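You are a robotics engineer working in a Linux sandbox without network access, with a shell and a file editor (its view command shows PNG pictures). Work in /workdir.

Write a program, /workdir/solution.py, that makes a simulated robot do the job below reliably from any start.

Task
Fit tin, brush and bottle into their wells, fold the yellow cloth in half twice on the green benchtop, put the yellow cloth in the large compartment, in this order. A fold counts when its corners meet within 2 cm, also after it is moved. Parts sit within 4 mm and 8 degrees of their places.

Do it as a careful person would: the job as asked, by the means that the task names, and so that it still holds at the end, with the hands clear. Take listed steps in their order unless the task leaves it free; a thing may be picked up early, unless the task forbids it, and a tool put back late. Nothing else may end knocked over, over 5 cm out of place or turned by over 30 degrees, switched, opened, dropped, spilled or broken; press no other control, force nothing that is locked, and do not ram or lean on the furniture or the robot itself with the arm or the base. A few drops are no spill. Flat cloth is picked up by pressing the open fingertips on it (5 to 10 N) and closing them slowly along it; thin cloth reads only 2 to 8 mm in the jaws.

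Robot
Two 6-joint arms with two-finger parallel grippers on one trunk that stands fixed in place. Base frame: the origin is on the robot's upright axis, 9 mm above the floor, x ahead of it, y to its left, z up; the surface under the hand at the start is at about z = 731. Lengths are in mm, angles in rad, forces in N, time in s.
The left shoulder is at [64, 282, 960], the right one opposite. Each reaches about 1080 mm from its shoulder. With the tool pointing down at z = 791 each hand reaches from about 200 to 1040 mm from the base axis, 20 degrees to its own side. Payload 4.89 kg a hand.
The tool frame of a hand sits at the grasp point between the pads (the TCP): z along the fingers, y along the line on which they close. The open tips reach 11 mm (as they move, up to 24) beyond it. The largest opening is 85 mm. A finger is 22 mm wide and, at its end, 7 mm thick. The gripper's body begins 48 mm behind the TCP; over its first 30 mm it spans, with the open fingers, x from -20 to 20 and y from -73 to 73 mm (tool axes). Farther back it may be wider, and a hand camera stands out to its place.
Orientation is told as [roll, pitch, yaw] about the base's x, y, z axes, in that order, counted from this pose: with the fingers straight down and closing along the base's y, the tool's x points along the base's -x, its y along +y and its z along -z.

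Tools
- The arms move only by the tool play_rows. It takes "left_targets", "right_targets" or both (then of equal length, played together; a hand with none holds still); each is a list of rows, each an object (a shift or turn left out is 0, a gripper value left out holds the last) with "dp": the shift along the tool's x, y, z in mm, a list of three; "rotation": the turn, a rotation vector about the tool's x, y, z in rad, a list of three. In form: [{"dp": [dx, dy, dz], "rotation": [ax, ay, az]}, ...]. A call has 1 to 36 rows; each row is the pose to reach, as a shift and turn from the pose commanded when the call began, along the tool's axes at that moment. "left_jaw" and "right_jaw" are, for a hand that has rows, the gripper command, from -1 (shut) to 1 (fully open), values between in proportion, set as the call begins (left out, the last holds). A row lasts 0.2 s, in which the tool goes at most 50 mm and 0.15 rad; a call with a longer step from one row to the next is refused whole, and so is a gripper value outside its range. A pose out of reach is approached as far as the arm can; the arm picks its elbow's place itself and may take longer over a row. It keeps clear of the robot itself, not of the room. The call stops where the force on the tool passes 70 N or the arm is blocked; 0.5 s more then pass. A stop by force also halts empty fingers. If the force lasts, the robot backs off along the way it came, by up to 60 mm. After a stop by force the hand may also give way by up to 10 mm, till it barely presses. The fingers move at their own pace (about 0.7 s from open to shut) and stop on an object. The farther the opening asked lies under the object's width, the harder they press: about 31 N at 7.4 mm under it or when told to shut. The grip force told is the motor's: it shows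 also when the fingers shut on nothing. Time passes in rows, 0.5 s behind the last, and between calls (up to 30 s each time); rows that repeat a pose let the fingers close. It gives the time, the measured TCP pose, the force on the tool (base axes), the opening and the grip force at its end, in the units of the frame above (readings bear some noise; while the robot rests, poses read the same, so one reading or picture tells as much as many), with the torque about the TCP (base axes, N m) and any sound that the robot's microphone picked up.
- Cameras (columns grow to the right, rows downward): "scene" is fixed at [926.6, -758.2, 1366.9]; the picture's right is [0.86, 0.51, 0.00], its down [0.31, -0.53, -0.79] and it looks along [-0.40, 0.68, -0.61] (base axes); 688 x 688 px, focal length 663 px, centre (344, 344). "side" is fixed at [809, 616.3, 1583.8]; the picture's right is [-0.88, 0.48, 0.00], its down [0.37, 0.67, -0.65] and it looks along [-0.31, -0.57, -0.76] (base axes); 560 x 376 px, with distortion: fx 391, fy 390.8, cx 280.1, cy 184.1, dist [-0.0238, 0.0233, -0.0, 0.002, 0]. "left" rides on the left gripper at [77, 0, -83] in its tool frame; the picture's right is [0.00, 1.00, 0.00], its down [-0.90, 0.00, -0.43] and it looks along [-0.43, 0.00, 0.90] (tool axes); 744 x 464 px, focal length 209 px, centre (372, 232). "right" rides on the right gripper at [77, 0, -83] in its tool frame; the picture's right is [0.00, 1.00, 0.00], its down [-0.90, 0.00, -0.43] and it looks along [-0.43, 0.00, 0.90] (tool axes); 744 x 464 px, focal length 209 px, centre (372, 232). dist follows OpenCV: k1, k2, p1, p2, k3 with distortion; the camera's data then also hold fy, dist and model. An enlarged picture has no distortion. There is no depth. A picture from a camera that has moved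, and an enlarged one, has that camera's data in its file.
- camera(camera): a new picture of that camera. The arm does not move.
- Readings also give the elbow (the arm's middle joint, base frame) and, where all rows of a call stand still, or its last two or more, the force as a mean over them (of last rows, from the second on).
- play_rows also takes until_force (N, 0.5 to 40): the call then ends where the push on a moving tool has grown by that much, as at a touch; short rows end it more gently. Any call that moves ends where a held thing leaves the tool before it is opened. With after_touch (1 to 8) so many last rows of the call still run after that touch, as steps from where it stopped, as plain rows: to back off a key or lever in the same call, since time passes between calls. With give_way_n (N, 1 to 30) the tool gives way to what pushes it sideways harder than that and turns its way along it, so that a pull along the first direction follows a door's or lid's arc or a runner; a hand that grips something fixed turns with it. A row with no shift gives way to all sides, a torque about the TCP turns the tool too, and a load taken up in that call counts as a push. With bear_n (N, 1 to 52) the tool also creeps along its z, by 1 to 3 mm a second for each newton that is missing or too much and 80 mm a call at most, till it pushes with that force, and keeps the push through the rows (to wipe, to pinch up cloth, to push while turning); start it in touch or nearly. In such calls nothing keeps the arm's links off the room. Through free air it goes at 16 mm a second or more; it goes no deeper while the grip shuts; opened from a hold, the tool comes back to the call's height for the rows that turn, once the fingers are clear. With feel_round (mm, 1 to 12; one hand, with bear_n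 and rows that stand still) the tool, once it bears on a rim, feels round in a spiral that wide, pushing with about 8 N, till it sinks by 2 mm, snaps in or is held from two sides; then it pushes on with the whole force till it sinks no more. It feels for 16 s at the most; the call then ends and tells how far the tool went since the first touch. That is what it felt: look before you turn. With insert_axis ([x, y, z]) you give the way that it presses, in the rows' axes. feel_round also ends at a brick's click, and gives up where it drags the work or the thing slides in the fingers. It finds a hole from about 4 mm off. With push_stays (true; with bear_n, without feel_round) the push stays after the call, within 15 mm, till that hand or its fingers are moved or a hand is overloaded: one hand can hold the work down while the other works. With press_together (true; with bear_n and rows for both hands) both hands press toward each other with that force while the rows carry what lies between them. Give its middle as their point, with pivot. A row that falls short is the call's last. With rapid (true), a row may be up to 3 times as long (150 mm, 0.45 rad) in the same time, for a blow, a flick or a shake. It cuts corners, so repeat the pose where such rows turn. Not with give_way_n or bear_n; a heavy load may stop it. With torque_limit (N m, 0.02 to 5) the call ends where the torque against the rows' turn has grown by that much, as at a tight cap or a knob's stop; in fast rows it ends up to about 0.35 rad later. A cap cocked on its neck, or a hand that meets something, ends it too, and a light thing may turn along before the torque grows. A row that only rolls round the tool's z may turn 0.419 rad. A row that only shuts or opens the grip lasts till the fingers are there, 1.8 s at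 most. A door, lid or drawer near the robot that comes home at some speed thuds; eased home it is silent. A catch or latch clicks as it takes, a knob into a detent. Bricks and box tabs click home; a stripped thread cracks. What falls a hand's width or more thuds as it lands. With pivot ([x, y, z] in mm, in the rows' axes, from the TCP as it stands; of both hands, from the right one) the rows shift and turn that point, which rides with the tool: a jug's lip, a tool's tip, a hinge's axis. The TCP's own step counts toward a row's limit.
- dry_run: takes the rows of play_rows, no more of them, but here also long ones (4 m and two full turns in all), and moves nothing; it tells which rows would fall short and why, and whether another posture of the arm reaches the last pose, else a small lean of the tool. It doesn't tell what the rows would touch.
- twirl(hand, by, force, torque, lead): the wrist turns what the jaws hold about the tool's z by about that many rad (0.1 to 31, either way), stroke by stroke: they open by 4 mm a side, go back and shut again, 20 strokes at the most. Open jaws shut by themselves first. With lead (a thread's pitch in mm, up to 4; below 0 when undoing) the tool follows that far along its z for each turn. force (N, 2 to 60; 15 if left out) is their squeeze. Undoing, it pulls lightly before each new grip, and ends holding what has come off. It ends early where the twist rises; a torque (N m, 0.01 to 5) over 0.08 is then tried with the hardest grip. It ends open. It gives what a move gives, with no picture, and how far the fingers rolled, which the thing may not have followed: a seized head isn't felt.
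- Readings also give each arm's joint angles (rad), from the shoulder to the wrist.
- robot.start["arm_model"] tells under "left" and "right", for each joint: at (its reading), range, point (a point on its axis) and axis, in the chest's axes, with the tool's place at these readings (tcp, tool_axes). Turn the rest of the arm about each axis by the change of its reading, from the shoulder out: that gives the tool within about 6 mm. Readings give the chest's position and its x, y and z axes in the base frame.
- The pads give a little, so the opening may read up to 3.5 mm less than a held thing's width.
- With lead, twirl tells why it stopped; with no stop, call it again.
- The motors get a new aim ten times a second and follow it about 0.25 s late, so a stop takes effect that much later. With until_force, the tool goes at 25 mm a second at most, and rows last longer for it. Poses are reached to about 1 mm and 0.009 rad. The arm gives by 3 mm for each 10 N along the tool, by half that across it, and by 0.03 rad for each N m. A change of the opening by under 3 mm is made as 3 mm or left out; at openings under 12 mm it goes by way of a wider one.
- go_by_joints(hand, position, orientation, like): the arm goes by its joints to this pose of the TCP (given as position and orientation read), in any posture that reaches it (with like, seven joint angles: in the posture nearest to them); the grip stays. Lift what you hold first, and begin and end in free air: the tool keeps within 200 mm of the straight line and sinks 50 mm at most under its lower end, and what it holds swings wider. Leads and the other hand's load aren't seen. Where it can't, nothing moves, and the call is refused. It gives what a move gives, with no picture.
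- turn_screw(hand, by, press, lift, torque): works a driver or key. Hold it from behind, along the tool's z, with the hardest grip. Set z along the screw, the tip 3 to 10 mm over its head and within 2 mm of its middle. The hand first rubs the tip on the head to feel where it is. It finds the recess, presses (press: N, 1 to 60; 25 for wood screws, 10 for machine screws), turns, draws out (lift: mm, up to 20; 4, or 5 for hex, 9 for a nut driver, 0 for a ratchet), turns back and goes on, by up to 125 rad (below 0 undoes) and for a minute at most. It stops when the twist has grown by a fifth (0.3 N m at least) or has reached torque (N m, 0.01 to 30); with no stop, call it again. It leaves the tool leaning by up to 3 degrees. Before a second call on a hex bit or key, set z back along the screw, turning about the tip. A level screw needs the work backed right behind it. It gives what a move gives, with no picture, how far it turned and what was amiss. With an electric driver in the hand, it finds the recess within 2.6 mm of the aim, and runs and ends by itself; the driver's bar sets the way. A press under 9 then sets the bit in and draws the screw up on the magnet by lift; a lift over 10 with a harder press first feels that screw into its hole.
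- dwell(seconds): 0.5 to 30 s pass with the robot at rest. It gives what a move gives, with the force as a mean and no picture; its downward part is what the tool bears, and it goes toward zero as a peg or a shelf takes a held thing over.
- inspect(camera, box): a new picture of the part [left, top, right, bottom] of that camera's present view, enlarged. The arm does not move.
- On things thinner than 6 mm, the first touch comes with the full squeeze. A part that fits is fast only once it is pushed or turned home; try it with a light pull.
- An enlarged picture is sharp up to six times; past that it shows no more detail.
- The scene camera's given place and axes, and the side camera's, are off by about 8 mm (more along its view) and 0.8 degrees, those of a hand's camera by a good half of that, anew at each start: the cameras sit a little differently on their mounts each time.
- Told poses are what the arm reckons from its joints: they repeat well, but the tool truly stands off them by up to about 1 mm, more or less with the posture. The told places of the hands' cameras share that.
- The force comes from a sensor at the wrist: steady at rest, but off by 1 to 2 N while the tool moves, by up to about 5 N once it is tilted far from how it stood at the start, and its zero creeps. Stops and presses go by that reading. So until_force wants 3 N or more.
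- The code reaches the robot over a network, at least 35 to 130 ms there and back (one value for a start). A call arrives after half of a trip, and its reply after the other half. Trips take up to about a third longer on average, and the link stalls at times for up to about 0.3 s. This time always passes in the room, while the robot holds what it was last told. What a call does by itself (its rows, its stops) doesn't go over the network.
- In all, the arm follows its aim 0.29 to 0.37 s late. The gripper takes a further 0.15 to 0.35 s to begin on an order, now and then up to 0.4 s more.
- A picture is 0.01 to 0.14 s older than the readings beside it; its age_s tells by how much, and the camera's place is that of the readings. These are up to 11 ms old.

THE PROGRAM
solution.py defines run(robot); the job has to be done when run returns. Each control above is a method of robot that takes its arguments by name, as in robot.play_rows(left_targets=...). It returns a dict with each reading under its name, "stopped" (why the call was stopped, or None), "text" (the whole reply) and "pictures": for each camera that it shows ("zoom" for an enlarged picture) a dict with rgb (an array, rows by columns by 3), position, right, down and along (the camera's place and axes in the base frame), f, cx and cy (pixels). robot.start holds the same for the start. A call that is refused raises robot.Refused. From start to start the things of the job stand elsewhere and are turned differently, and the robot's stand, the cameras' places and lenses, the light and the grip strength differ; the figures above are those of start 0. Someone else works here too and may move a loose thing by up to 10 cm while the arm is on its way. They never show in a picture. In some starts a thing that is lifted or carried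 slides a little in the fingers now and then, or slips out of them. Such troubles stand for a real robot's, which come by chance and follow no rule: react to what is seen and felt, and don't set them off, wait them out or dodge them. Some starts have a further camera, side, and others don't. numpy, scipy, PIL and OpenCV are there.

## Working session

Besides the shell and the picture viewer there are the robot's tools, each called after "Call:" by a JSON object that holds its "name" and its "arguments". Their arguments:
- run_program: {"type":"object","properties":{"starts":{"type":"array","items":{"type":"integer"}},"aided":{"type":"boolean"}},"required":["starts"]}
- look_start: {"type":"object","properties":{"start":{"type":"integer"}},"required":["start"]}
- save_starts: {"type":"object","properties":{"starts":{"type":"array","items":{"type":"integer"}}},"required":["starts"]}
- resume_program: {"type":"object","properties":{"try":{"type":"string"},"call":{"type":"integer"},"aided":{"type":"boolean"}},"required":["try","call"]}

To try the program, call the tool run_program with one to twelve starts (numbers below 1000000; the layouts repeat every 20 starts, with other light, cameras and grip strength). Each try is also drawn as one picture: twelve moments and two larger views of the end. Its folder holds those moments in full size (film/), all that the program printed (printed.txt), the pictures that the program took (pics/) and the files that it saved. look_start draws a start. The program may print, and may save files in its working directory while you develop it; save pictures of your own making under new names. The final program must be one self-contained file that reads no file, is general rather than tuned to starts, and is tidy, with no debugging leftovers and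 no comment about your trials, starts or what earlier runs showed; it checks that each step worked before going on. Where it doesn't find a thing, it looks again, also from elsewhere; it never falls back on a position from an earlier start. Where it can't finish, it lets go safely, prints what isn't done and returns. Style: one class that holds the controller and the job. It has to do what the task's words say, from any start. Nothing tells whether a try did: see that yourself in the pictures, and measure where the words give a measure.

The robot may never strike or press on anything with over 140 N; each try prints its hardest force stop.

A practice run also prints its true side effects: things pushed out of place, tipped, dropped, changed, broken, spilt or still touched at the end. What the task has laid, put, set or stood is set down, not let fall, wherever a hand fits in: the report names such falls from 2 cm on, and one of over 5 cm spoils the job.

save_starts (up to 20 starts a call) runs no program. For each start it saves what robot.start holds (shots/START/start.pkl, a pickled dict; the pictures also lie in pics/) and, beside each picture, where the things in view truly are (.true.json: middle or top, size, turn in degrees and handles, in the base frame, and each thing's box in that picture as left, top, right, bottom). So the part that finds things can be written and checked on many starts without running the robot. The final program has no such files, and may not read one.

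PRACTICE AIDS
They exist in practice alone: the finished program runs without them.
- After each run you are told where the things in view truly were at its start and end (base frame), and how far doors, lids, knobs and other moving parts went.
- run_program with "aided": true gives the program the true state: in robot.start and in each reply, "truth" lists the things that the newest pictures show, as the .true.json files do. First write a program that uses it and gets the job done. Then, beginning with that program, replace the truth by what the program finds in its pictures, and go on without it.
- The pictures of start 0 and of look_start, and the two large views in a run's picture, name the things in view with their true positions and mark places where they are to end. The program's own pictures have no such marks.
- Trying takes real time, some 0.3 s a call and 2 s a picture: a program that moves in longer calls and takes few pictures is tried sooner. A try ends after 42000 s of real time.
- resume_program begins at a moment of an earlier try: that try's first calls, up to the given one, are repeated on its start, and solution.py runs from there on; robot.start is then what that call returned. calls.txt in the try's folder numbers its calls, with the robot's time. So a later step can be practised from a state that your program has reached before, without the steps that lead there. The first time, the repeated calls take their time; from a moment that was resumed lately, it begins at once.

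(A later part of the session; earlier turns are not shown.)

```bash
cd /workdir && cat src/20_camera.py src/30_survey.py
```

```text
    # --------------------------------------------------------------- cameras

    @staticmethod
    def remounted(view, mount):
        """The view with its camera shifted and turned by `mount`, in the camera's own axes."""
        return dict(view, position=view["position"] + view["axes"] @ mount[:3],
                    axes=view["axes"] @ Rotation.from_rotvec(mount[3:]).as_matrix())

    def calibrated(self, view):
        return self.remounted(dict(view, **view["told"]), self.mount[view["hand"]])

    @staticmethod
    def project(view, xy, z):
        points = np.concatenate([xy, np.broadcast_to(z, xy.shape[:-1])[..., None]], -1)
        seen = (points - view["position"]) @ view["axes"]
        return view["centre"] + view["f"] * seen[..., :2] / np.maximum(seen[..., 2:], 1.0)

    @staticmethod
    def on_plane(view, pixels, z):
        rays = (pixels - view["centre"]) / view["f"] @ view["axes"][:, :2].T + view["axes"][:, 2]
        drop = np.asarray(z - view["position"][2])[..., None]
        return view["position"][:2] + rays[..., :2] * drop / rays[..., 2:]

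    @staticmethod
    def balanced(rgb):
        """The picture scaled so that the bench, its greenest large area, reads (1, 1, 1)."""
        image = cv2.GaussianBlur(np.float32(rgb), (0, 0), 0.7) + 6
        colours = cv2.resize(image, None, fx=0.2, fy=0.2, interpolation=cv2.INTER_AREA).reshape(-1, 3)
        colours = colours[colours[:, 1] > 0.45 * np.percentile(colours[:, 1], 85)]
        tint = np.log(colours[:, ::2] / colours[:, 1:2])
        bench = tint[:, 0] <= np.percentile(tint[:, 0], 15)
        for _ in range(3):
            distance = norm(tint - np.median(tint[bench], axis=0))
            bench = distance <= max(0.05, np.percentile(distance, 2))
        return image / np.median(colours[bench], axis=0)

    def look(self, hand, area=None, z=None):
        """A picture from a hand's camera, enlarged to the points `area` at height z if given."""
        if area is None:
            picture = self.robot.camera(camera=hand)["pictures"][hand]
        else:
            whole, here = self.robot.start["pictures"][hand], self.where(hand)
            size = vec(*whole["rgb"].shape[1::-1])
            axes = tool_axes(here)
            camera = dict(position=here[:3] + axes @ vec(77, 0, -83), f=whole["f"], centre=size / 2,
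                          axes=axes @ np.array([[0, -0.902, -0.432], [1, 0, 0], [0, -0.432, 0.902]]))
            pixels = self.project(self.remounted(camera, self.mount[hand]), area, z)
            low = np.clip(pixels.min(axis=0) - 3, 0, size - 40)
            high = np.clip(pixels.max(axis=0) + 3, low + 40, size)
            picture = self.robot.inspect(camera=hand, box=[int(v) for v in (*low, *high)])["pictures"]["zoom"]
        told = dict(position=vec(*picture["position"]),
                    axes=np.array([picture["right"], picture["down"], picture["along"]], float).T)
        return self.calibrated(dict(hand=hand, told=told, f=picture["f"], image=self.balanced(picture["rgb"]),
                                    centre=vec(picture["cx"], picture["cy"]) - 0.5))

    def vantage(self, hand, xy, height, yaw=None, spare=25.0):
        """A pose whose camera looks at xy from `height` over the bench, or from as near as it gets."""
        yaw = self.arm_bearing(hand, xy) if yaw is None else yaw
        ahead, homeward = heading(yaw), unit(self.arm_base(hand) + vec(450, 0) - xy)
        for shortfall in np.arange(0, 900, 10):
            eye = xy + shortfall * homeward
            q = pose(eye, self.bench_z + height, yaw, ahead * 0.9 * np.arctan2((xy - eye) @ ahead, height))
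            q[:3] -= tool_axes(q) @ vec(77, 0, -83)
            if self.spare_reach(hand, q) > spare:
                break
        return q

    def plan_view(self, view, middle, half, z, cell):
        """The picture laid onto a level plane: its colours, and the point that each cell stands for."""
        xs, ys = (np.arange(m - h, m + h + cell / 2, cell) for m, h in zip(middle, np.broadcast_to(half, 2)))
        points = np.dstack(np.meshgrid(xs, ys, indexing="ij"))
        pixels = np.float32(self.project(view, points, z))
        blur = 0.4 * cell * view["f"] / norm(view["position"] - [*middle, z])
        image = cv2.GaussianBlur(view["image"], (0, 0), blur) if blur > 0.6 else view["image"]
        colours = cv2.remap(image, pixels[..., 0], pixels[..., 1], cv2.INTER_LINEAR, borderValue=(0.01,) * 3)
        return colours, points

    @staticmethod
    def region(polygon, points):
        """The mask of a plan view's cells that lie within a polygon."""
        cells = (polygon - points[0, 0]) / (points[1, 1] - points[0, 0])
        return cv2.fillPoly(np.zeros(points.shape[:2], np.uint8), [np.int32(np.round(cells[:, ::-1]))], 1) > 0

    @staticmethod
    def tints(colours):
        """Masks for the bench's green and for the colours of the things on it."""
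        red, green, blue = np.moveaxis(np.log(colours), -1, 0)
        a, b = red - green, blue - green
        hue = np.degrees(np.arctan2(b - 0.12, a - 0.16))
        lit = colours.max(axis=-1) > 0.25
        warm = lit & (a - b > 0.2) & (a > 0.1)
        return dict(bench=(abs(a) < 0.075) & (abs(b) < 0.12) & (green > -0.9), warm=warm,
                    red=warm & (a > 0.45) & (hue > np.where(a > 0.62, -48, -36)), blue=lit & (b - a > 0.33),
                    pale=~warm & (a > 0.08) & (green > -0.3), dark=colours.max(axis=-1) < 0.62,
                    redness=a, yellowness=-b)

    @staticmethod
    def blobs(mask, points, least):
        """The outlines of a mask's patches of at least `least` square mm, largest first."""
        contours = cv2.findContours(np.uint8(mask), cv2.RETR_EXTERNAL, cv2.CHAIN_APPROX_NONE)[0]
        outlines = [np.float32(points[c[:, 0, 1], c[:, 0, 0]]) for c in contours]
        return sorted((o for o in outlines if cv2.contourArea(o) >= least), key=cv2.contourArea, reverse=True)

    @staticmethod
    def outline(half, middle=(0.0, 0.0), inward=False):
        """Points and normals [x, y, nx, ny] along a circle, or a rectangle if the halves differ."""
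        if half[0] == half[1]:
            normals = np.array([heading(a) for a in np.linspace(0, 2 * np.pi, 40, endpoint=False)])
            points = normals * half[0]
        else:
            corners = rectangle(half)
            sides = np.roll(corners, -1, axis=0) - corners
            shares = np.linspace(0.2, 0.8, 14) if min(half) < 30 else np.linspace(0.05, 0.95, 24)
            points = (corners[:, None] + sides[:, None] * shares[:, None]).reshape(-1, 2)
            normals = np.repeat(unit(turned(sides, -np.pi / 2)), len(shares), axis=0)
        return np.hstack([points + middle, -normals if inward else normals])

    def find_edges(self, view, image, outline, place, z, span):
        """The pixels where `image` falls most steeply along the normals of a placed outline."""
        points, normals = placed(outline[:, :2], place), turned(outline[:, 2:], place[2])
        steps = np.linspace(-span, span, 61)
        pixels = self.project(view, points[:, None] + steps[:, None] * normals[:, None], np.reshape(z, (-1, 1)))
        profile = ndimage.map_coordinates(image, [pixels[..., 1], pixels[..., 0]], order=1, mode="nearest")
        fall = -ndimage.gaussian_filter1d(profile, 2.0, axis=1, order=1, mode="nearest")
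        near_peak = abs(np.arange(len(steps)) - fall.argmax(axis=1)[:, None]) <= 9
        weight = np.maximum(fall - 0.6 * fall.max(axis=1, keepdims=True), 0) * near_peak + 1e-9
        offsets = weight @ steps / weight.sum(axis=1)
        return self.project(view, points + offsets[:, None] * normals, z)

    def edge_errors(self, view, edges, outline, place, z):
        gaps = self.on_plane(view, edges, z) - placed(outline[:, :2], place)
        return (gaps * turned(outline[:, 2:], place[2])).sum(axis=1)

    def fit_outline(self, view, image, outline, place, z, spans):
        """Fits a level outline to a picture's edges. Gives its place, the height that its size
        speaks for, the edges, and the share of them that lie on it."""
        guess = vec(*place, z)
        for span in spans:
            edges = self.find_edges(view, image, outline, guess[:3], guess[3], span)
            start = guess

            def errors(x):
                return np.append(self.edge_errors(view, edges, outline, x[:3], x[3]), 0.01 * (x - start))

            guess = least_squares(errors, start, loss="cauchy", f_scale=span / 6, x_scale=[1, 1, 0.02, 3]).x
        return guess[:3], guess[3], edges, np.mean(abs(errors(guess)[:-4]) < 0.6)

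    # ---------------------------------------------------- bench and box

    def survey(self):
        """Finds the bench, its height and the box, and calibrates both hand cameras on the box."""
        lookouts = {hand: pose((500, SIDE[hand] * 260), self.bench_z + 330, 0.0, (0.15, 0)) for hand in HANDS}
        self.move(lookouts, jaws={hand: OPEN for hand in HANDS}, rest=1)
        views = [self.look(hand) for hand in HANDS]
        self.map_bench(views)
        self.feel_bench(views)
        self.map_bench(views)
        self.box = self.search("the box", self.spot_box, views, "right")
        self.travel("right", self.vantage("right", self.box[:2], 330), OPEN, rest=1)
        self.box = self.search("the box", self.spot_box, [self.look("right")], "right")
        for hand in ("right", "left"):
            if not any(self.calibrate(hand) for _ in range(3)):
                raise RuntimeError(f"the {hand} camera could not be calibrated")
        self.map_bench([self.calibrated(view) for view in views])
        self.take_stock()

    def bare_bench(self, views):
        plans = [self.plan_view(view, (750, 0), (550, 1000), self.bench_z, 4.0) for view in views]
        bare = np.any([self.tints(colours)["bench"] for colours, _ in plans], axis=0)
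        return ndimage.binary_opening(bare, iterations=2), plans[0][1]

    def map_bench(self, views):
        patches = self.blobs(*self.bare_bench(views), least=150000)
        if not patches:
            raise RuntimeError("the green benchtop was not found")
        self.bench = cv2.convexHull(patches[0])[:, 0]

    def feel_bench(self, views):
        """Finds the bench's height by touching it in its widest bare area."""
        bare, points = self.bare_bench(views)
        room = ndimage.distance_transform_edt(bare) * (norm(points - self.arm_base("right")) < 820)
        spot = points[np.unravel_index(room.argmax(), room.shape)]
        self.travel("right", pose(spot, self.bench_z + 100, self.arm_bearing("right", spot)), opening=0)
        if not self.touch_down("right", self.bench_z - 20, step=5):
            raise RuntimeError("the benchtop was not felt")
        self.bench_z = self.where("right")[2] - tip_length(self.opening("right"))
        self.rise("right", 130)

    def search(self, name, spot, views=(), first="left"):
        """What `spot` finds in the given views or, failing that, in new ones from all over the bench."""
        for view in views:
            found = spot(view)
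            if found is not None:
                return found
        for x, y, yaw in ((400, 250, 0), (650, 200, 0), (480, 480, 0), (700, 0, 1.2), (700, 400, -1.2)):
            for hand in (first, OTHER[first]):
                self.travel(hand, self.vantage(hand, vec(x, SIDE[hand] * y), 400, yaw), OPEN, rest=1)
                found = spot(self.look(hand))
                if found is not None:
                    return found
        raise RuntimeError(f"{name} was not found")

    def spot_box(self, view):
        """The rough place of the insert: a pale warm rectangle with the dark compartment beside it."""
        z = self.bench_z + INSERT_HEIGHT
        colours, points = self.plan_view(view, *BENCH_AREA, z, 2.0)
        tints = self.tints(colours)
        for patch in self.blobs(tints["warm"] & ~tints["dark"], points, least=7000):
            middle, short, long = extent(patch)
            if not (62 < norm(short) < 105 and 175 < norm(long) < 240):
                continue
            for angle in (bearing(short), bearing(-short)):
                place = vec(*middle, angle)
                floor = self.plan_view(view, placed((-120, 0), place), 40, z, 4.0)[0]
                if self.tints(floor)["dark"].mean() > 0.6 and not self.tints(floor)["bench"].mean() > 0.2:
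                    return place
        return None

    def insert_outline(self):
        wells = [self.outline(part["well_half"], (0, part["well"]), inward=True)
                 for name, part in PARTS.items() if name not in self.seated]
        return np.vstack([self.outline(INSERT_HALF)] + wells)

    def look_at_insert(self, hand):
        return self.look(hand, self.insert_top(25), self.bench_z + INSERT_HEIGHT)

    def fit_insert(self, view, rough):
        image, z = view["image"][..., 0], self.bench_z + INSERT_HEIGHT
        starts = [self.fit_outline(view, image, self.outline(INSERT_HALF), rough, z, (14, 6))[:2],
                  self.fit_outline(view, image, self.insert_outline(), rough, z, (7,))[:2]]
        return max((self.fit_outline(view, image, self.insert_outline(), *start, (3, 2)) for start in starts),
                   key=lambda fit: fit[3])

    def calibrate(self, hand):
        """Finds how the camera sits on the hand from views of the insert with the wrist turned."""
        views = []
        for twist, height in ((-1.5, 290), (0.0, 330), (1.5, 290), (0.0, 190)):
            yaw = self.arm_bearing(hand, self.box) + twist
            near = hand == "right"
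            self.travel(hand, self.vantage(hand, self.box[:2], height + (0 if near else 70), yaw,
                                           spare=25 if near else 70), OPEN, rest=2)
            views.append(self.look_at_insert(hand))
        z, outline = self.bench_z + INSERT_HEIGHT, self.insert_outline()
        start = guess = np.append(np.zeros(6), self.box)
        box_trust = vec(0.01, 0.01, 1.0) if hand == "right" else vec(3.0, 3.0, 300.0)
        trust = np.concatenate([[0.6] * 3, [300.0] * 3, box_trust])
        for _ in range(2):
            edges = [self.fit_insert(self.calibrated(view), guess[6:])[2] for view in views]

            def errors(x):
                return np.concatenate([self.edge_errors(self.remounted(dict(view, **view["told"]), x[:6]),
                                                        found, outline, x[6:], z)
                                       for view, found in zip(views, edges)])

            def weighed(x):
                misses = errors(x)
                return np.append(misses / np.sqrt(np.hypot(1, misses / 0.4)), trust * (x - start) * 0.3)

            guess = least_squares(weighed, guess, x_scale=[1, 1, 1, 0.005, 0.005, 0.005, 1, 1, 0.01]).x
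            self.mount[hand] = guess[:6]
        if np.median(abs(errors(guess)).reshape(len(views), -1), axis=1).max() > 0.8:
            self.mount[hand] = np.zeros(6)
            self.box = self.search("the box", self.spot_box, [self.look(hand)], "right")
            return False
        if hand == "right":
            self.box = guess[6:]
        return True

    def measure_box(self):
        """Measures the box afresh from above its insert."""
        for _ in range(4):
            yaw = self.easy_yaw("right", self.box, self.box[2])
            self.travel("right", self.vantage("right", self.box[:2], 240, yaw), OPEN, rest=2)
            view = self.look_at_insert("right")
            place, z, _, share = self.fit_insert(view, self.box)
            if share > 0.5 and abs(z - self.bench_z - INSERT_HEIGHT) < 4:
                self.box = place
                return
            self.box = self.search("the box", self.spot_box, [self.look("right")], "right")
        raise RuntimeError("the box could not be measured")
```

```bash
cd /workdir && cat mk.sh build.sh dev.py exp/z0.py exp/m0.py exp/v0.py; echo ------; cat exp/m1.py | tail -n +$(($(wc -l < exp/m0.py)+1)); cat a12.py
```

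```text
#!/bin/bash
# usage: mk.sh X [mark.pk]
cd /workdir; cat exp/z0.py exp/$1.py > exp/_.py; ./build.sh exp/_.py $2
mkdir -p /tmp/000_start0 && cd /tmp/000_start0 && python3 -c "import runpy;runpy.run_path('/workdir/solution.py');print('import ok')"
#!/bin/bash
# usage: build.sh [experiment.py [mark.pk ...]]
cd /workdir; cat src/*.py > core.py
if [ -z "$1" ]; then cp core.py solution.py; exit; fi
cat core.py dev.py > solution.py
if [ -n "$2" ]; then python3 -c "
import sys,zlib,base64
print('BLOB =', repr(base64.b64encode(zlib.compress(open(sys.argv[1],'rb').read())).decode()))" $2 >> solution.py; fi
cat $1 >> solution.py; python3 -m py_compile solution.py


# ---------------- development harness (not part of the final program)
import pickle, time, traceback, functools, base64, zlib
np.set_printoptions(precision=2, suppress=True, linewidth=220)
_LOG = open('log.txt', 'w')
def log(*a):
    _LOG.write(' '.join(str(x) for x in a) + '\n'); _LOG.flush()
def brief(x):
    if isinstance(x, dict) and 'image' in x: return f"<view {x.get('n')}>"
    if isinstance(x, dict): return '{' + ', '.join(f'{k}:{brief(v)}' for k, v in x.items()) + '}'
    if isinstance(x, np.ndarray): return str(x).replace('\n', '') if x.size <= 16 else f'<{x.shape}>'
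    if isinstance(x, (tuple, list)): return '(' + ', '.join(brief(v) for v in x[:8]) + ')'
    if isinstance(x, (float, np.floating)): return '%.2f' % x
    if callable(x): return 'fn'
    return str(x)
class Spy:
    def __init__(s, robot):
        s.robot = robot; s.start = robot.start; s.Refused = robot.Refused; s.n = 0; s.truth = {}; s.pic = None; s.note(robot.start)
    def note(s, r):
        for x in r.get('truth') or []: s.truth[x['name']] = x
        if r.get('pictures'): s.pic = list(r['pictures'].values())[0]
    def __getattr__(s, name):
        def call(**kw):
            r = getattr(s.robot, name)(**kw); s.n += 1; s.note(r)
            if r.get('stopped') and 'as much as was asked' not in r['stopped']: log('   STOP', s.n, r['stopped'])
            extra = [l for l in r['text'].split('\n') if 'sound' in l or 'heard' in l or 'short' in l or 'felt' in l]
            if extra and name != 'dry_run': log('   TEXT', s.n, [l[:10] + l[l.find('('):][:75] if '(' in l else l for l in extra])
            return r
        return call
class Dev(BootCareJob):
    depth = 0
    def __init__(s, robot):
        super().__init__(Spy(robot))
    def state(s): return {k: v for k, v in s.__dict__.items() if k not in ('robot', 'reading', 'depth') and not callable(v)}
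    def mark(s, tag):
        pickle.dump(dict(state=s.state(), call=s.robot.n, start={k: ({c: {a: (b if a != 'rgb' else b.shape) for a, b in p.items()} for c, p in v.items()} if k == 'pictures' else v) for k, v in s.robot.start.items() if k in ('arm_model', 'pictures')}), open(f'mark_{tag}.pk', 'wb')); log('MARK', tag, 'call', s.robot.n)
    def restore(s, blob):
        d = pickle.loads(zlib.decompress(base64.b64decode(blob))); s.__dict__.update(d['state'])
        st = dict(s.robot.start); st['arm_model'] = d['start']['arm_model']
        st['pictures'] = {c: dict(p, rgb=np.zeros(p['rgb'], np.uint8)) for c, p in d['start']['pictures'].items()}
        s.robot.start = st
        s.reading = s.robot.dwell(seconds=0.5)
    def look(s, hand, *a, **k):
        v = super().look(hand, *a, **k); v['n'] = s.robot.n
        cv2.imwrite(f'v{s.robot.n:03d}.png', s.robot.pic['rgb'][:, :, ::-1])
        pickle.dump(dict(view={k: x for k, x in v.items() if k != 'image'}, truth=dict(s.robot.truth), state=s.state(), where={h: s.where(h) for h in HANDS}, width={h: s.opening(h) for h in HANDS}), open(f'v{s.robot.n:03d}.pkl', 'wb'))
        return v
    def true(s, key):
        for n, t in s.robot.truth.items():
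            if key in n: return t
    def tell(s, key):
        t = s.true(key)
        return '' if not t else str({k: t[k] for k in ('centre', 'yaw', 'tilt', 'own_corners', 'lies_open', 'top_z', 'top') if k in t}).replace('.0', '').replace("'", '')
def trace(*names):
    for name in names:
        def make(name, f):
            @functools.wraps(f)
            def g(s, *a, **k):
                s.depth += 1
                try: r = f(s, *a, **k)
                finally: s.depth -= 1
                key = next((x for x in a if isinstance(x, str) and x in PARTS), None)
                log(' ' * s.depth + f"[{s.robot.n} {s.reading['time']:.0f}s] {name}({', '.join(brief(x) for x in a)}) -> {brief(r)}", s.tell(key) if key else '')
                return r
            return g
        setattr(Dev, name, make(name, getattr(Dev, name)))
def guarded(f):
    def run(robot):
        s = Dev(robot); t = time.time()
        try: f(s)
        except Exception: log(traceback.format_exc()); print(traceback.format_exc().strip().split('\n')[-1][:200])
        log('END', s.reading['time'], 'real', time.time() - t, 'cpu', time.process_time())
    return run
def cheat(s):
    t = s.true('benchtop'); s.bench_z = t['top'][2]; a = np.radians(t['yaw'] + 90)
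    s.bench = placed(rectangle((345, 610)), vec(*t['top'][:2], a))
    s.box = vec(*(vec(*s.true('care box')['centre'][:2]) + 103 * heading(a)), a)
    s.T = vec(*t['top'][:2], a)
def tplace(s, name):
    t = s.true(name); return vec(*t['centre'][:2], np.radians(t['yaw']))
def after(name, g):
    f = getattr(Dev, name)
    def w(s, *a, **k):
        r = f(s, *a, **k); g(s, r, *a); return r
    setattr(Dev, name, w)
def before(name, g):
    f = getattr(Dev, name)
    def w(s, *a, **k):
        g(s, *a); return f(s, *a, **k)
    setattr(Dev, name, w)
import os
RUN = int(os.path.basename(os.getcwd())[:3]); START = int(os.path.basename(os.getcwd()).split('start')[1])
def tovu(s, p): return turned(np.asarray(p)[..., :2] - s.T[:2], -s.T[2])
def own(s): return np.array(s.true('cloth')['own_corners'])
def now(s): return f"[{s.robot.n} {s.reading['time']:.0f}s]"
def fmt(P): return ' '.join('(%d %d %d)' % tuple(np.round(x)) for x in P)
def vuz(s): c = own(s); return np.column_stack([tovu(s, c), c[:, 2] - s.bench_z])
def R(s, tag):
    if not getattr(s, 'folding', 0): return
    p = vuz(s)[s.order]; base = p[0, :2].copy()
    if s.folding == 1: p[:2, :2] -= base; p[2:, :2] -= p[3, :2].copy(); p[:, :2] = turned(p[:, :2], -s.plan[1]); log('REL', tag, fmt(p), 'base', base.round())
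    else: p = p[getattr(s, 'stack', [1, 0, 3, 2])]; p[:, :2] = turned(p[:, :2] - p[0, :2], np.pi / 4 - bearing(p[:, :2].mean(0) - tovu(s, s.true('cloth')['centre']))); log('REL', tag, fmt(p), 'xy %d' % norm(p[:, None, :2] - p[None, :, :2]).max(), '3d %d' % norm(p[:, None] - p[None]).max(), 'base', base.round())
def _sv(s, *a): t = s.true('benchtop'); s.T = vec(*t['top'][:2], np.radians(t['yaw'] + 90))
before('survey', _sv); after('survey', lambda s, r: (log('places', s.places, 'z err %.1f' % (s.bench_z - s.true('benchtop')['top'][2])), s.mark('survey')))
def _fo(s, r, view, image, outline, place, z, spans):
    if spans == (8, 4, 2): log('    fit dz %.1f share %.2f' % (r[1] - z, r[3]))
after('fit_outline', _fo)
trace('locate', 'fit_part', 'take', 'carry', 'lower_into_well', 'sits_in_well', 'stand_up', 'set_aside', 'search', 'nudge')
after('lying_place', lambda s, r, name, *a: r is not None and log('LYING', r, s.tell(name)))
after('calibrate', lambda s, r, h: r or log('CALIBRATION FAILED', h))
def _mb(s, r):
    t = s.true('care box'); log(now(s), 'box', s.box, 'err', (placed(BOX_MIDDLE, s.box) - t['centre'][:2]).round(1))
after('measure_box', _mb)
def _see(s, r, *a):
    outline = r[0]; cs, stray = s.cloth_corners(outline)
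    pickle.dump(dict(outline=outline, own=own(s), z=s.bench_z, view=s.robot.n, stage=s.stage, open=s.true('cloth')['lies_open'], let_go_at=s.let_go_at), open(f'o{s.robot.n:03d}.pk', 'wb'))
    log('SEE', now(s), fmt(vuz(s)), 'open', s.true('cloth')['lies_open'], 'quad', norm(cs - np.roll(cs, -1, 0)).round(), 'stray %.0f' % stray, np.round([-depth_inside(outline, c) for c in cs]) if stray < 50 else '')
after('see_cloth', _see)
def _pp(s, r, hand, point, *a):
    d = norm(own(s)[:, :2] - point); s.picks = dict(getattr(s, 'picks', None) or {}, **{hand: '%s%d:%d' % (hand[0], d.argmin(), d.min())})
after('pinch_pose', _pp)
def _pinch(s, r, G, *a):
    if getattr(s, 'folding', 0): log('WIDTHS', [s.opening(h) for h in G]); R(s, 'pinch')
    else: log('  pinch', [(getattr(s, 'picks', None) or {}).get(h) for h in G], [s.opening(h) for h in G])
after('pinch', _pinch)
after('lay_out', lambda s, r: log('  lay_out', r, np.round(norm(s.let_go_at[0] - s.let_go_at[-1]))))
after('trail', lambda s, r, *a: log('  trail')); after('iron', lambda s, r, *a: log('  iron'))
def _spread(s, *a): s.folding = 0; s.picks = {}
before('spread', _spread); before('shake_out', lambda s: (_spread(s), log('REOPEN')))
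def _flat(s, r, *a):
    s.cycle = getattr(s, 'cycle', -1) + 1
    if r is not None: s.corners = r; s.mark(f'flat{s.cycle}')
after('spread', _flat)
def _bf(s, fold, c):
    s.folding = 1 if fold['thinnest'][0] < 2 else 2; s.corners = c
    if s.folding == 1: o = own(s)[:, :2]; s.order = [int(norm(o - c[i]).argmin()) for i in (3, 2, 1, 0)]
    else: s.mark(f'once{s.cycle}')
    s.own0 = own(s)
before('fold_over', _bf)
after('fold_over', lambda s, r, *a: R(s, 'fold%d' % s.folding) if r else log('LOST'))
before('fold_paths', lambda s, fold, c, *a: setattr(s, 'plan', np.round(a, 2)))
after('plan_fold', lambda s, r, *a: log('plan', None if r is None else s.plan))
before('release', lambda s, *a: (R(s, 'down'), getattr(s, 'folding', 0) and log('W', [s.opening(h) for h in HANDS])))
after('draw_in', lambda s, r, *a: R(s, 'stowed'))
after('judge_fold', lambda s, r, *a: log('JUDGE excess %.0f short %.0f' % (r[1], depth_inside(r[0], r[2]))))
def _st(s, c, *a): s.corners = c; s.mark(f'twice{s.cycle}')
before('stow', _st); after('stow', lambda s, r, *a: (log('STOW', r, now(s)), s.mark(f'boxed{s.cycle}')))
before('pack_cloth', lambda s: s.mark('parts'))
def verdict(s):
    for name in PARTS:
        t = s.true(name); log('VERDICT', name, (vec(*t['centre'][:2]) - s.well(name)[:2]).round(1), 'foot %.0f' % (t['foot_top_z'][0] - s.bench_z), 'tilt', t['tilt'])
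after('pat', lambda s, r, *a: R(s, 'patted'))
def snap(s, tag, at, half=230, cam='scene'):
    if cam not in s.robot.start['pictures']: cam = 'scene'
    p = s.robot.start['pictures'][cam]
    c = vec(at[0], at[1], s.bench_z + at[2]); d = c - p['position']; z = d @ p['along']
    x, y, r = p['cx'] + p['f'] * (d @ p['right']) / z, p['cy'] + p['f'] * (d @ p['down']) / z, p['f'] * half / z
    H, W = p['rgb'].shape[:2]
    box = [int(np.clip(x - r, 0, W - 40)), int(np.clip(y - r * .7, 0, H - 40)), int(np.clip(x + r, 40, W)), int(np.clip(y + r * .7, 40, H))]
    cv2.imwrite(f'{tag}.png', s.robot.inspect(camera=cam, box=box)['pictures']['zoom']['rgb'][:, :, ::-1])
def tipshot(s, h, tag):
    cv2.imwrite(f'{tag}.png', s.robot.inspect(camera=h, box=[272, 180, 472, 305])['pictures']['zoom']['rgb'][:, :, ::-1])
def up(q, d): return at_height(q, q[2] + d)
def clear_parts(s):
    spots = [placed(p, s.T) for p in ((-300, 570), (-200, 570), (-100, 570), (0, 570), (100, 570), (-300, 470))]
    for name in PARTS:
        part = PARTS[name]
        for _ in range(3):
            p = tplace(s, name)
            if tovu(s, p)[1] > min(tovu(s, s.stage)[1] + 380, 520): break
            for n in PARTS: s.places[n] = tplace(s, n)
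            g = pose(p, s.bench_z + 4 + tip_length(part['width']), s.grasp_yaw('left', name, p))
            s.travel('left', at_height(g, g[2] + 75), part['width'] + 16)
            if norm((tplace(s, name) - p)[:2]) > 3: continue
            s.move({'left': g}, step=15); s.grip({'left': 0})
            spot = next(x for x in spots if min(norm(x - tplace(s, n)[:2]) for n in PARTS) > 85)
            e = pose(spot, g[2] + 5, s.arm_bearing('left', spot))
            s.move({'left': [up(g, 100), up(e, 95), up(e, 15)]}); s.move({'left': e}, step=8); s.grip({'left': 85}, rows=3); s.rise('left', 130)
def begin(s):
    cheat(s); s.heap = own(s)[:, :2]
    for hand in ('right', 'left'): any(s.calibrate(hand) for _ in range(3))
    s.choose_stage(); clear_parts(s); s.mark('parts'); s.heap = np.array(s.true('cloth')['corners'])[:, :2]
def quadof(s, c, turn=0.0): return s.cloth_corners(s.see_cloth(c)[0], turn)[0]
_mv = Dev.move
def _move(s, goals, step=40.0, *a, **k):
    r = _mv(s, goals, step, *a, **k)
    if step == 8 and getattr(s, 'folding', 0) == 2 and len(goals) == 2:
        log('LIFTED', [s.opening(h) for h in HANDS]); [tipshot(s, h, f'tip{s.cycle}{h[0]}') for h in HANDS]
    return r
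Dev.move = _move
_mv2 = Dev.move
def _move2(s, goals, *a, **k):
    r = _mv2(s, goals, *a, **k)
    if getattr(s, 'verbose', 0): R(s, 'mv')
    return r
Dev.move = _move2
def pat(s, corner, out, insets, force, gap=0, across=False):
    for d in insets:
        p = corner - d * out; hand = s.handier(p); q = s.reaching(hand, p, s.ground(p) + 4, s.easy_yaw(hand, p, bearing(out) + across * np.pi / 2))
        s.withdraw(OTHER[hand])
        s.move({hand: (s.way_to(hand, drawn_back(q, 100)) if norm((s.where(hand) - q)[:3]) > 80 else []) + [drawn_back(q, 28)]}, jaws={hand: gap})
        s.move({hand: drawn_back(q, 6)}, step=5, until_force=5); s.grip({hand: gap}, rows=6, bear_n=force); R(s, 'under')
        s.move({hand: drawn_back(q, 28)}, step=10); R(s, f'pat {d} {force}')
    s.rise(hand, 130)
class V:
    def v_paths(self, fold, hands, carried, targets, splays):
        """For each hand the pinch near its corner and the arc from there to its target."""
        way = unit((targets - carried).sum(axis=0))
        across = turned(way, np.pi / 2)
        paths = {}
        for i, (hand, inward) in enumerate(zip(hands, (across, -across))):
            start = carried[i] + fold["insets"][i] * inward + PINCH_DEPTH * way
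            end = targets[i] + fold["insets"][i] * inward + (fold["beyond"] - PINCH_DEPTH) * way
            yaw = self.easy_yaw(hand, start + CLOTH_SIDE / 3 * way, bearing(inward), 2 * np.pi)
            lean, flap, crease = splays[i] * inward, (end - start) / 2, (start + end) / 2 - fold["stretch"] * inward
            paths[hand] = [self.reaching(hand, start - PINCH_GAP / 2 * way, 0, yaw, lean + fold["tilts"][i] * way, across)]
            paths[hand] += [self.reaching(hand, crease + ahead * flap, max(up * norm(flap), fold["low"]), yaw, lean)
                            for ahead, up in FOLDING_ARC]
        return paths

    def v_plan(self, fold, carried, targets):
        """Paths along which the two arms get past each other, with the hands as upright as can be."""
        push = pose(40 * unit(targets[0] - carried[0]), 0)
        for splay in fold["splays"]:
            for splays in (splay * vec(0.8, 0.2), splay * vec(0.4, 0.6)):
                for hands in (HANDS, HANDS[::-1]):
                    tight = self.v_paths(fold, hands, carried, targets + 3 * unit(targets[::-1] - targets), splays)
                    approaches = self.approaches({hand: path[0] for hand, path in tight.items()})
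                    if self.can_move({hand: approaches[hand] + path + [drawn_back(path[-1] + push, 50)]
                                      for hand, path in tight.items()}):
                        return self.v_paths(fold, hands, carried, targets, splays)
        return None

    def pinch_hem(self, grips, way, thinnest):
        """Pinches the hem in both hands, and again where layers were missed. Tells whether both hold it."""
        missing = list(grips)
        for deeper in (0, 5, 10):
            if deeper:
                self.grip(dict.fromkeys(missing, PINCH_GAP), bear_n=7)
            G = {hand: grips[hand] + pose(deeper * way, 0) for hand in missing}
            self.press_on(G, PINCH_GAP, self.vforce)
            self.move({hand: self.where(hand) + pose(way * PINCH_GAP / 2, 0) for hand in G}, step=5, rest=1, bear_n=self.vforce)
            if self.vforce > 7:
                self.grip(dict.fromkeys(G, 16), bear_n=self.vforce); self.grip(dict.fromkeys(G, 16), rows=6, bear_n=5)
            self.grip(dict.fromkeys(G, 0), rows=7, bear_n=7) or self.grip(dict.fromkeys(G, 0), bear_n=7)
            log('WIDTHS', [self.opening(h) for h in G]); R(self, 'pinch')
            missing = [hand for hand, least in zip(grips, thinnest) if not self.has_cloth(hand, least)]
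            if not missing:
                break
        return all(map(self.has_cloth, grips))

    def corner_shift(self, hand, corner, way, outward):
        """How far the cloth's corner, whose hems face along `way` and `outward`, lies from where it was."""
        view = self.look(hand, rectangle((75, 75)) + corner, self.bench_z)
        colours, points = self.plan_view(view, corner, 75, self.bench_z + 5, 1.0)
        tints = self.tints(colours)
        cloth = ndimage.binary_opening(tints["warm"] & (tints["yellowness"] > 0.3), iterations=2)
        axes = np.array([way, outward])
        cells, shift = (points[cloth] - corner) @ axes.T, np.zeros(2)
        cells = cells[cells.max(axis=1) < 35]
        for axis in (0, 1, 0, 1):
            lanes = np.round(cells[:, 1 - axis] - shift[1 - axis])
            shift[axis] = np.median([cells[lanes == lane, axis].max(initial=-99) for lane in range(-36, -12)])
        return shift @ axes if abs(shift).max() < 32 else np.zeros(2)

    def v_fold(self, fold, corners):
        """Lays two corners of the cloth, one in each hand, on the other two. Tells whether both got
        there; if not, it lays them back."""
        carried, targets = corners[fold["carried"]], corners[fold["targets"]]
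        way = unit((targets - carried).sum(axis=0))
        self.withdraw(*HANDS)
        paths = self.v_plan(fold, carried, targets)
        if paths is None:
            return False
        held = self.pinch_hem({hand: path[0] for hand, path in paths.items()}, way, fold["thinnest"])
        for first, last, step in ((1, 2, 6), (2, -2, 15), (-2, None, 15)):
            if held and last is None:
                for hand, target, side in zip(list(paths), targets, (-1, 1)):
                    shift = self.corner_shift(hand, target, way, turned(way, side * np.pi / 2))
                    paths[hand] = [q + pose(shift, 0) for q in paths[hand]]
            held = (held and self.move({hand: path[first:last] for hand, path in paths.items()}, step, rest=2)
                    and all(map(self.has_cloth, HANDS)))
        if not held:
            self.move({hand: path[1] for hand, path in paths.items()}, step=15)
            self.release(HANDS)
            return False
        strokes = [(self.fingertips(hand)[:2] - 18 * way, way)
                   for hand, target in zip(paths, fold["targets"]) if target in fold["open_corners"]]
        self.grip(dict.fromkeys(HANDS, 20))
        self.move({hand: path[-1] + pose((PINCH_DEPTH + 4) * way, -4) for hand, path in paths.items()}, step=5)
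        self.draw_off(HANDS)
        self.iron(dict(zip(HANDS, strokes)))
        return True


for k, f in vars(V).items():
    if callable(f): setattr(Dev, k, f)
VFOLD = dict(carried=[2, 1], targets=[3, 0], open_corners=[3], insets=(15.0, 25.0), tilts=(0.06, 0.03),
              thinnest=(2.75, 1.0), splays=(0.1, 0.3, 0.4, 0.5, 0.6), stretch=1.5, beyond=-1.0, low=16.0, widest=165.0)
FOLDING_ARC = ((-0.94, 0.2), (-0.4, 0.74), (0.0, 0.98), (0.45, 0.8), (0.8, 0.41), (0.93, 0.21), (1.0, 0.0))
before('v_fold', lambda s, fold, c: (_bf(s, fold, c), setattr(s, 'stack', [0, 1, 2, 3])))
before('fold_over', lambda s, *a: setattr(s, 'stack', [1, 0, 3, 2]))
after('v_fold', lambda s, r, *a: R(s, 'fold2') if r else log('LOST'))
------
def cyc(s, c, n, cycle):
    if c is None or not s.fold_over(FOLDS[0], c): return
    c = quadof(s, c, -0.65)
    force, inset, tilt = ((18, 14, 0.3), (18, 13, 0.12), (12, 14, 0.3))[n % 3]; log('VARIANT', force, tilt)
    if not s.fold_over(dict(FOLDS[1], insets=(inset, 14), splays=(tilt, 0.05), thinnest=(3.3, 2.0), force=force), c): return
    c = quadof(s, placed(rectangle((80, 80)) + (0, -60), s.stage), 0.7)
    if abs(norm(c - np.roll(c, 1, 0)) - 160).max() > 25: return
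    s.pat(c, 2); c = quadof(s, c, 0.7); snap(s, f'twice{cycle}', vec(*c.mean(0), 0), 140); s.corners = c; s.mark(f'twice{cycle}')
    hold = s.draw_in(c[0], unit(c[0] - c[2])); c = quadof(s, placed(rectangle((80, 80)) + COMPARTMENT_MIDDLE, s.box), 1.5)
    s.pat(c, 2); c = quadof(s, c, 1.5); snap(s, f'boxed{cycle}', vec(*c.mean(0), 0), 140)
@guarded
def run(s):
    begin(s); expected = s.heap; t0 = time.time()
    for cycle in range(6):
        cyc(s, s.spread(expected), START + cycle, cycle)
        if time.time() - t0 > 1800: break
        s.shake_out(); expected = s.stage_corners()
import sys,glob,re
def P(l): return [[int(x) for x in p.split()] for p in re.findall(r'\(([^)]*)\)',l)]
def S(p): return ' '.join(','.join(map(str,x)) for x in p)
for f in sorted(glob.glob(f'runs/{sys.argv[1]}*/log.txt')):
    out=[];sees=0;n=f.split('/')[1].split('start')[1]
    def flush():
        if out: print(n,' '.join(out)); out.clear()
    for l in open(f):
        l=l.strip()
        if l.startswith('SEE'): sees+=1; v=l.split()[1][1:]; out and out.append('v'+v)
        elif l.startswith('MARK flat'): flush(); out.append(f'S{sees}'); sees=0
        elif l.startswith('plan') and not re.match(r'plan \[0\.\s+(1.1|1.)\s+0.7',l): out.append(re.sub(r'\s+',' ',l[4:]))
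        elif l.startswith('VARIANT'): out.append('<'+l[8:]+'>')
        elif l.startswith('WIDTHS') and any(x.startswith('F1') for x in out) and not any(x.startswith('|') for x in out): out.append(l[7:].replace(' ',''))
        elif l.startswith('LIFTED'): out.append('w'+l[7:].replace(' ',''))
        elif l.startswith('REL fold1'): p=P(l); out.append(f'F1 {S(p[1:3])} z{p[0][2]},{p[3][2]}')
        elif l.startswith('REL fold2') or l.startswith('REL stowed') or l.startswith('REL patted') and 'xy' in l:
            if 'patted' in l:
                k=max(i for i,x in enumerate(out) if x.startswith('|')); old=out.pop(k); l=l.replace('patted','fold' if 'F2' in old else '')
            m=re.search(r'xy (\d+) 3d (\d+)',l); p=P(l); out.append(('| F2' if 'fold' in l else '| B')+f' {m[1]}/{m[2]}'+(f' z{p[0][2]} {S(p[1:])}' if int(m[1])<45 else ''))
        elif l.startswith('JUDGE'): out.append('['+l[6:]+']')
        elif l.startswith('LOST'): out.append('LOST')
        elif l.startswith('STOW'): out.append(l.split()[1])
        elif l.startswith('Traceback'): out.append('CRASH')
        elif l.startswith('REOPEN'): out or out.append(f'(S{sees})'); flush(); sees=-1
    out or out.append(f'(S{sees})'); flush()
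```

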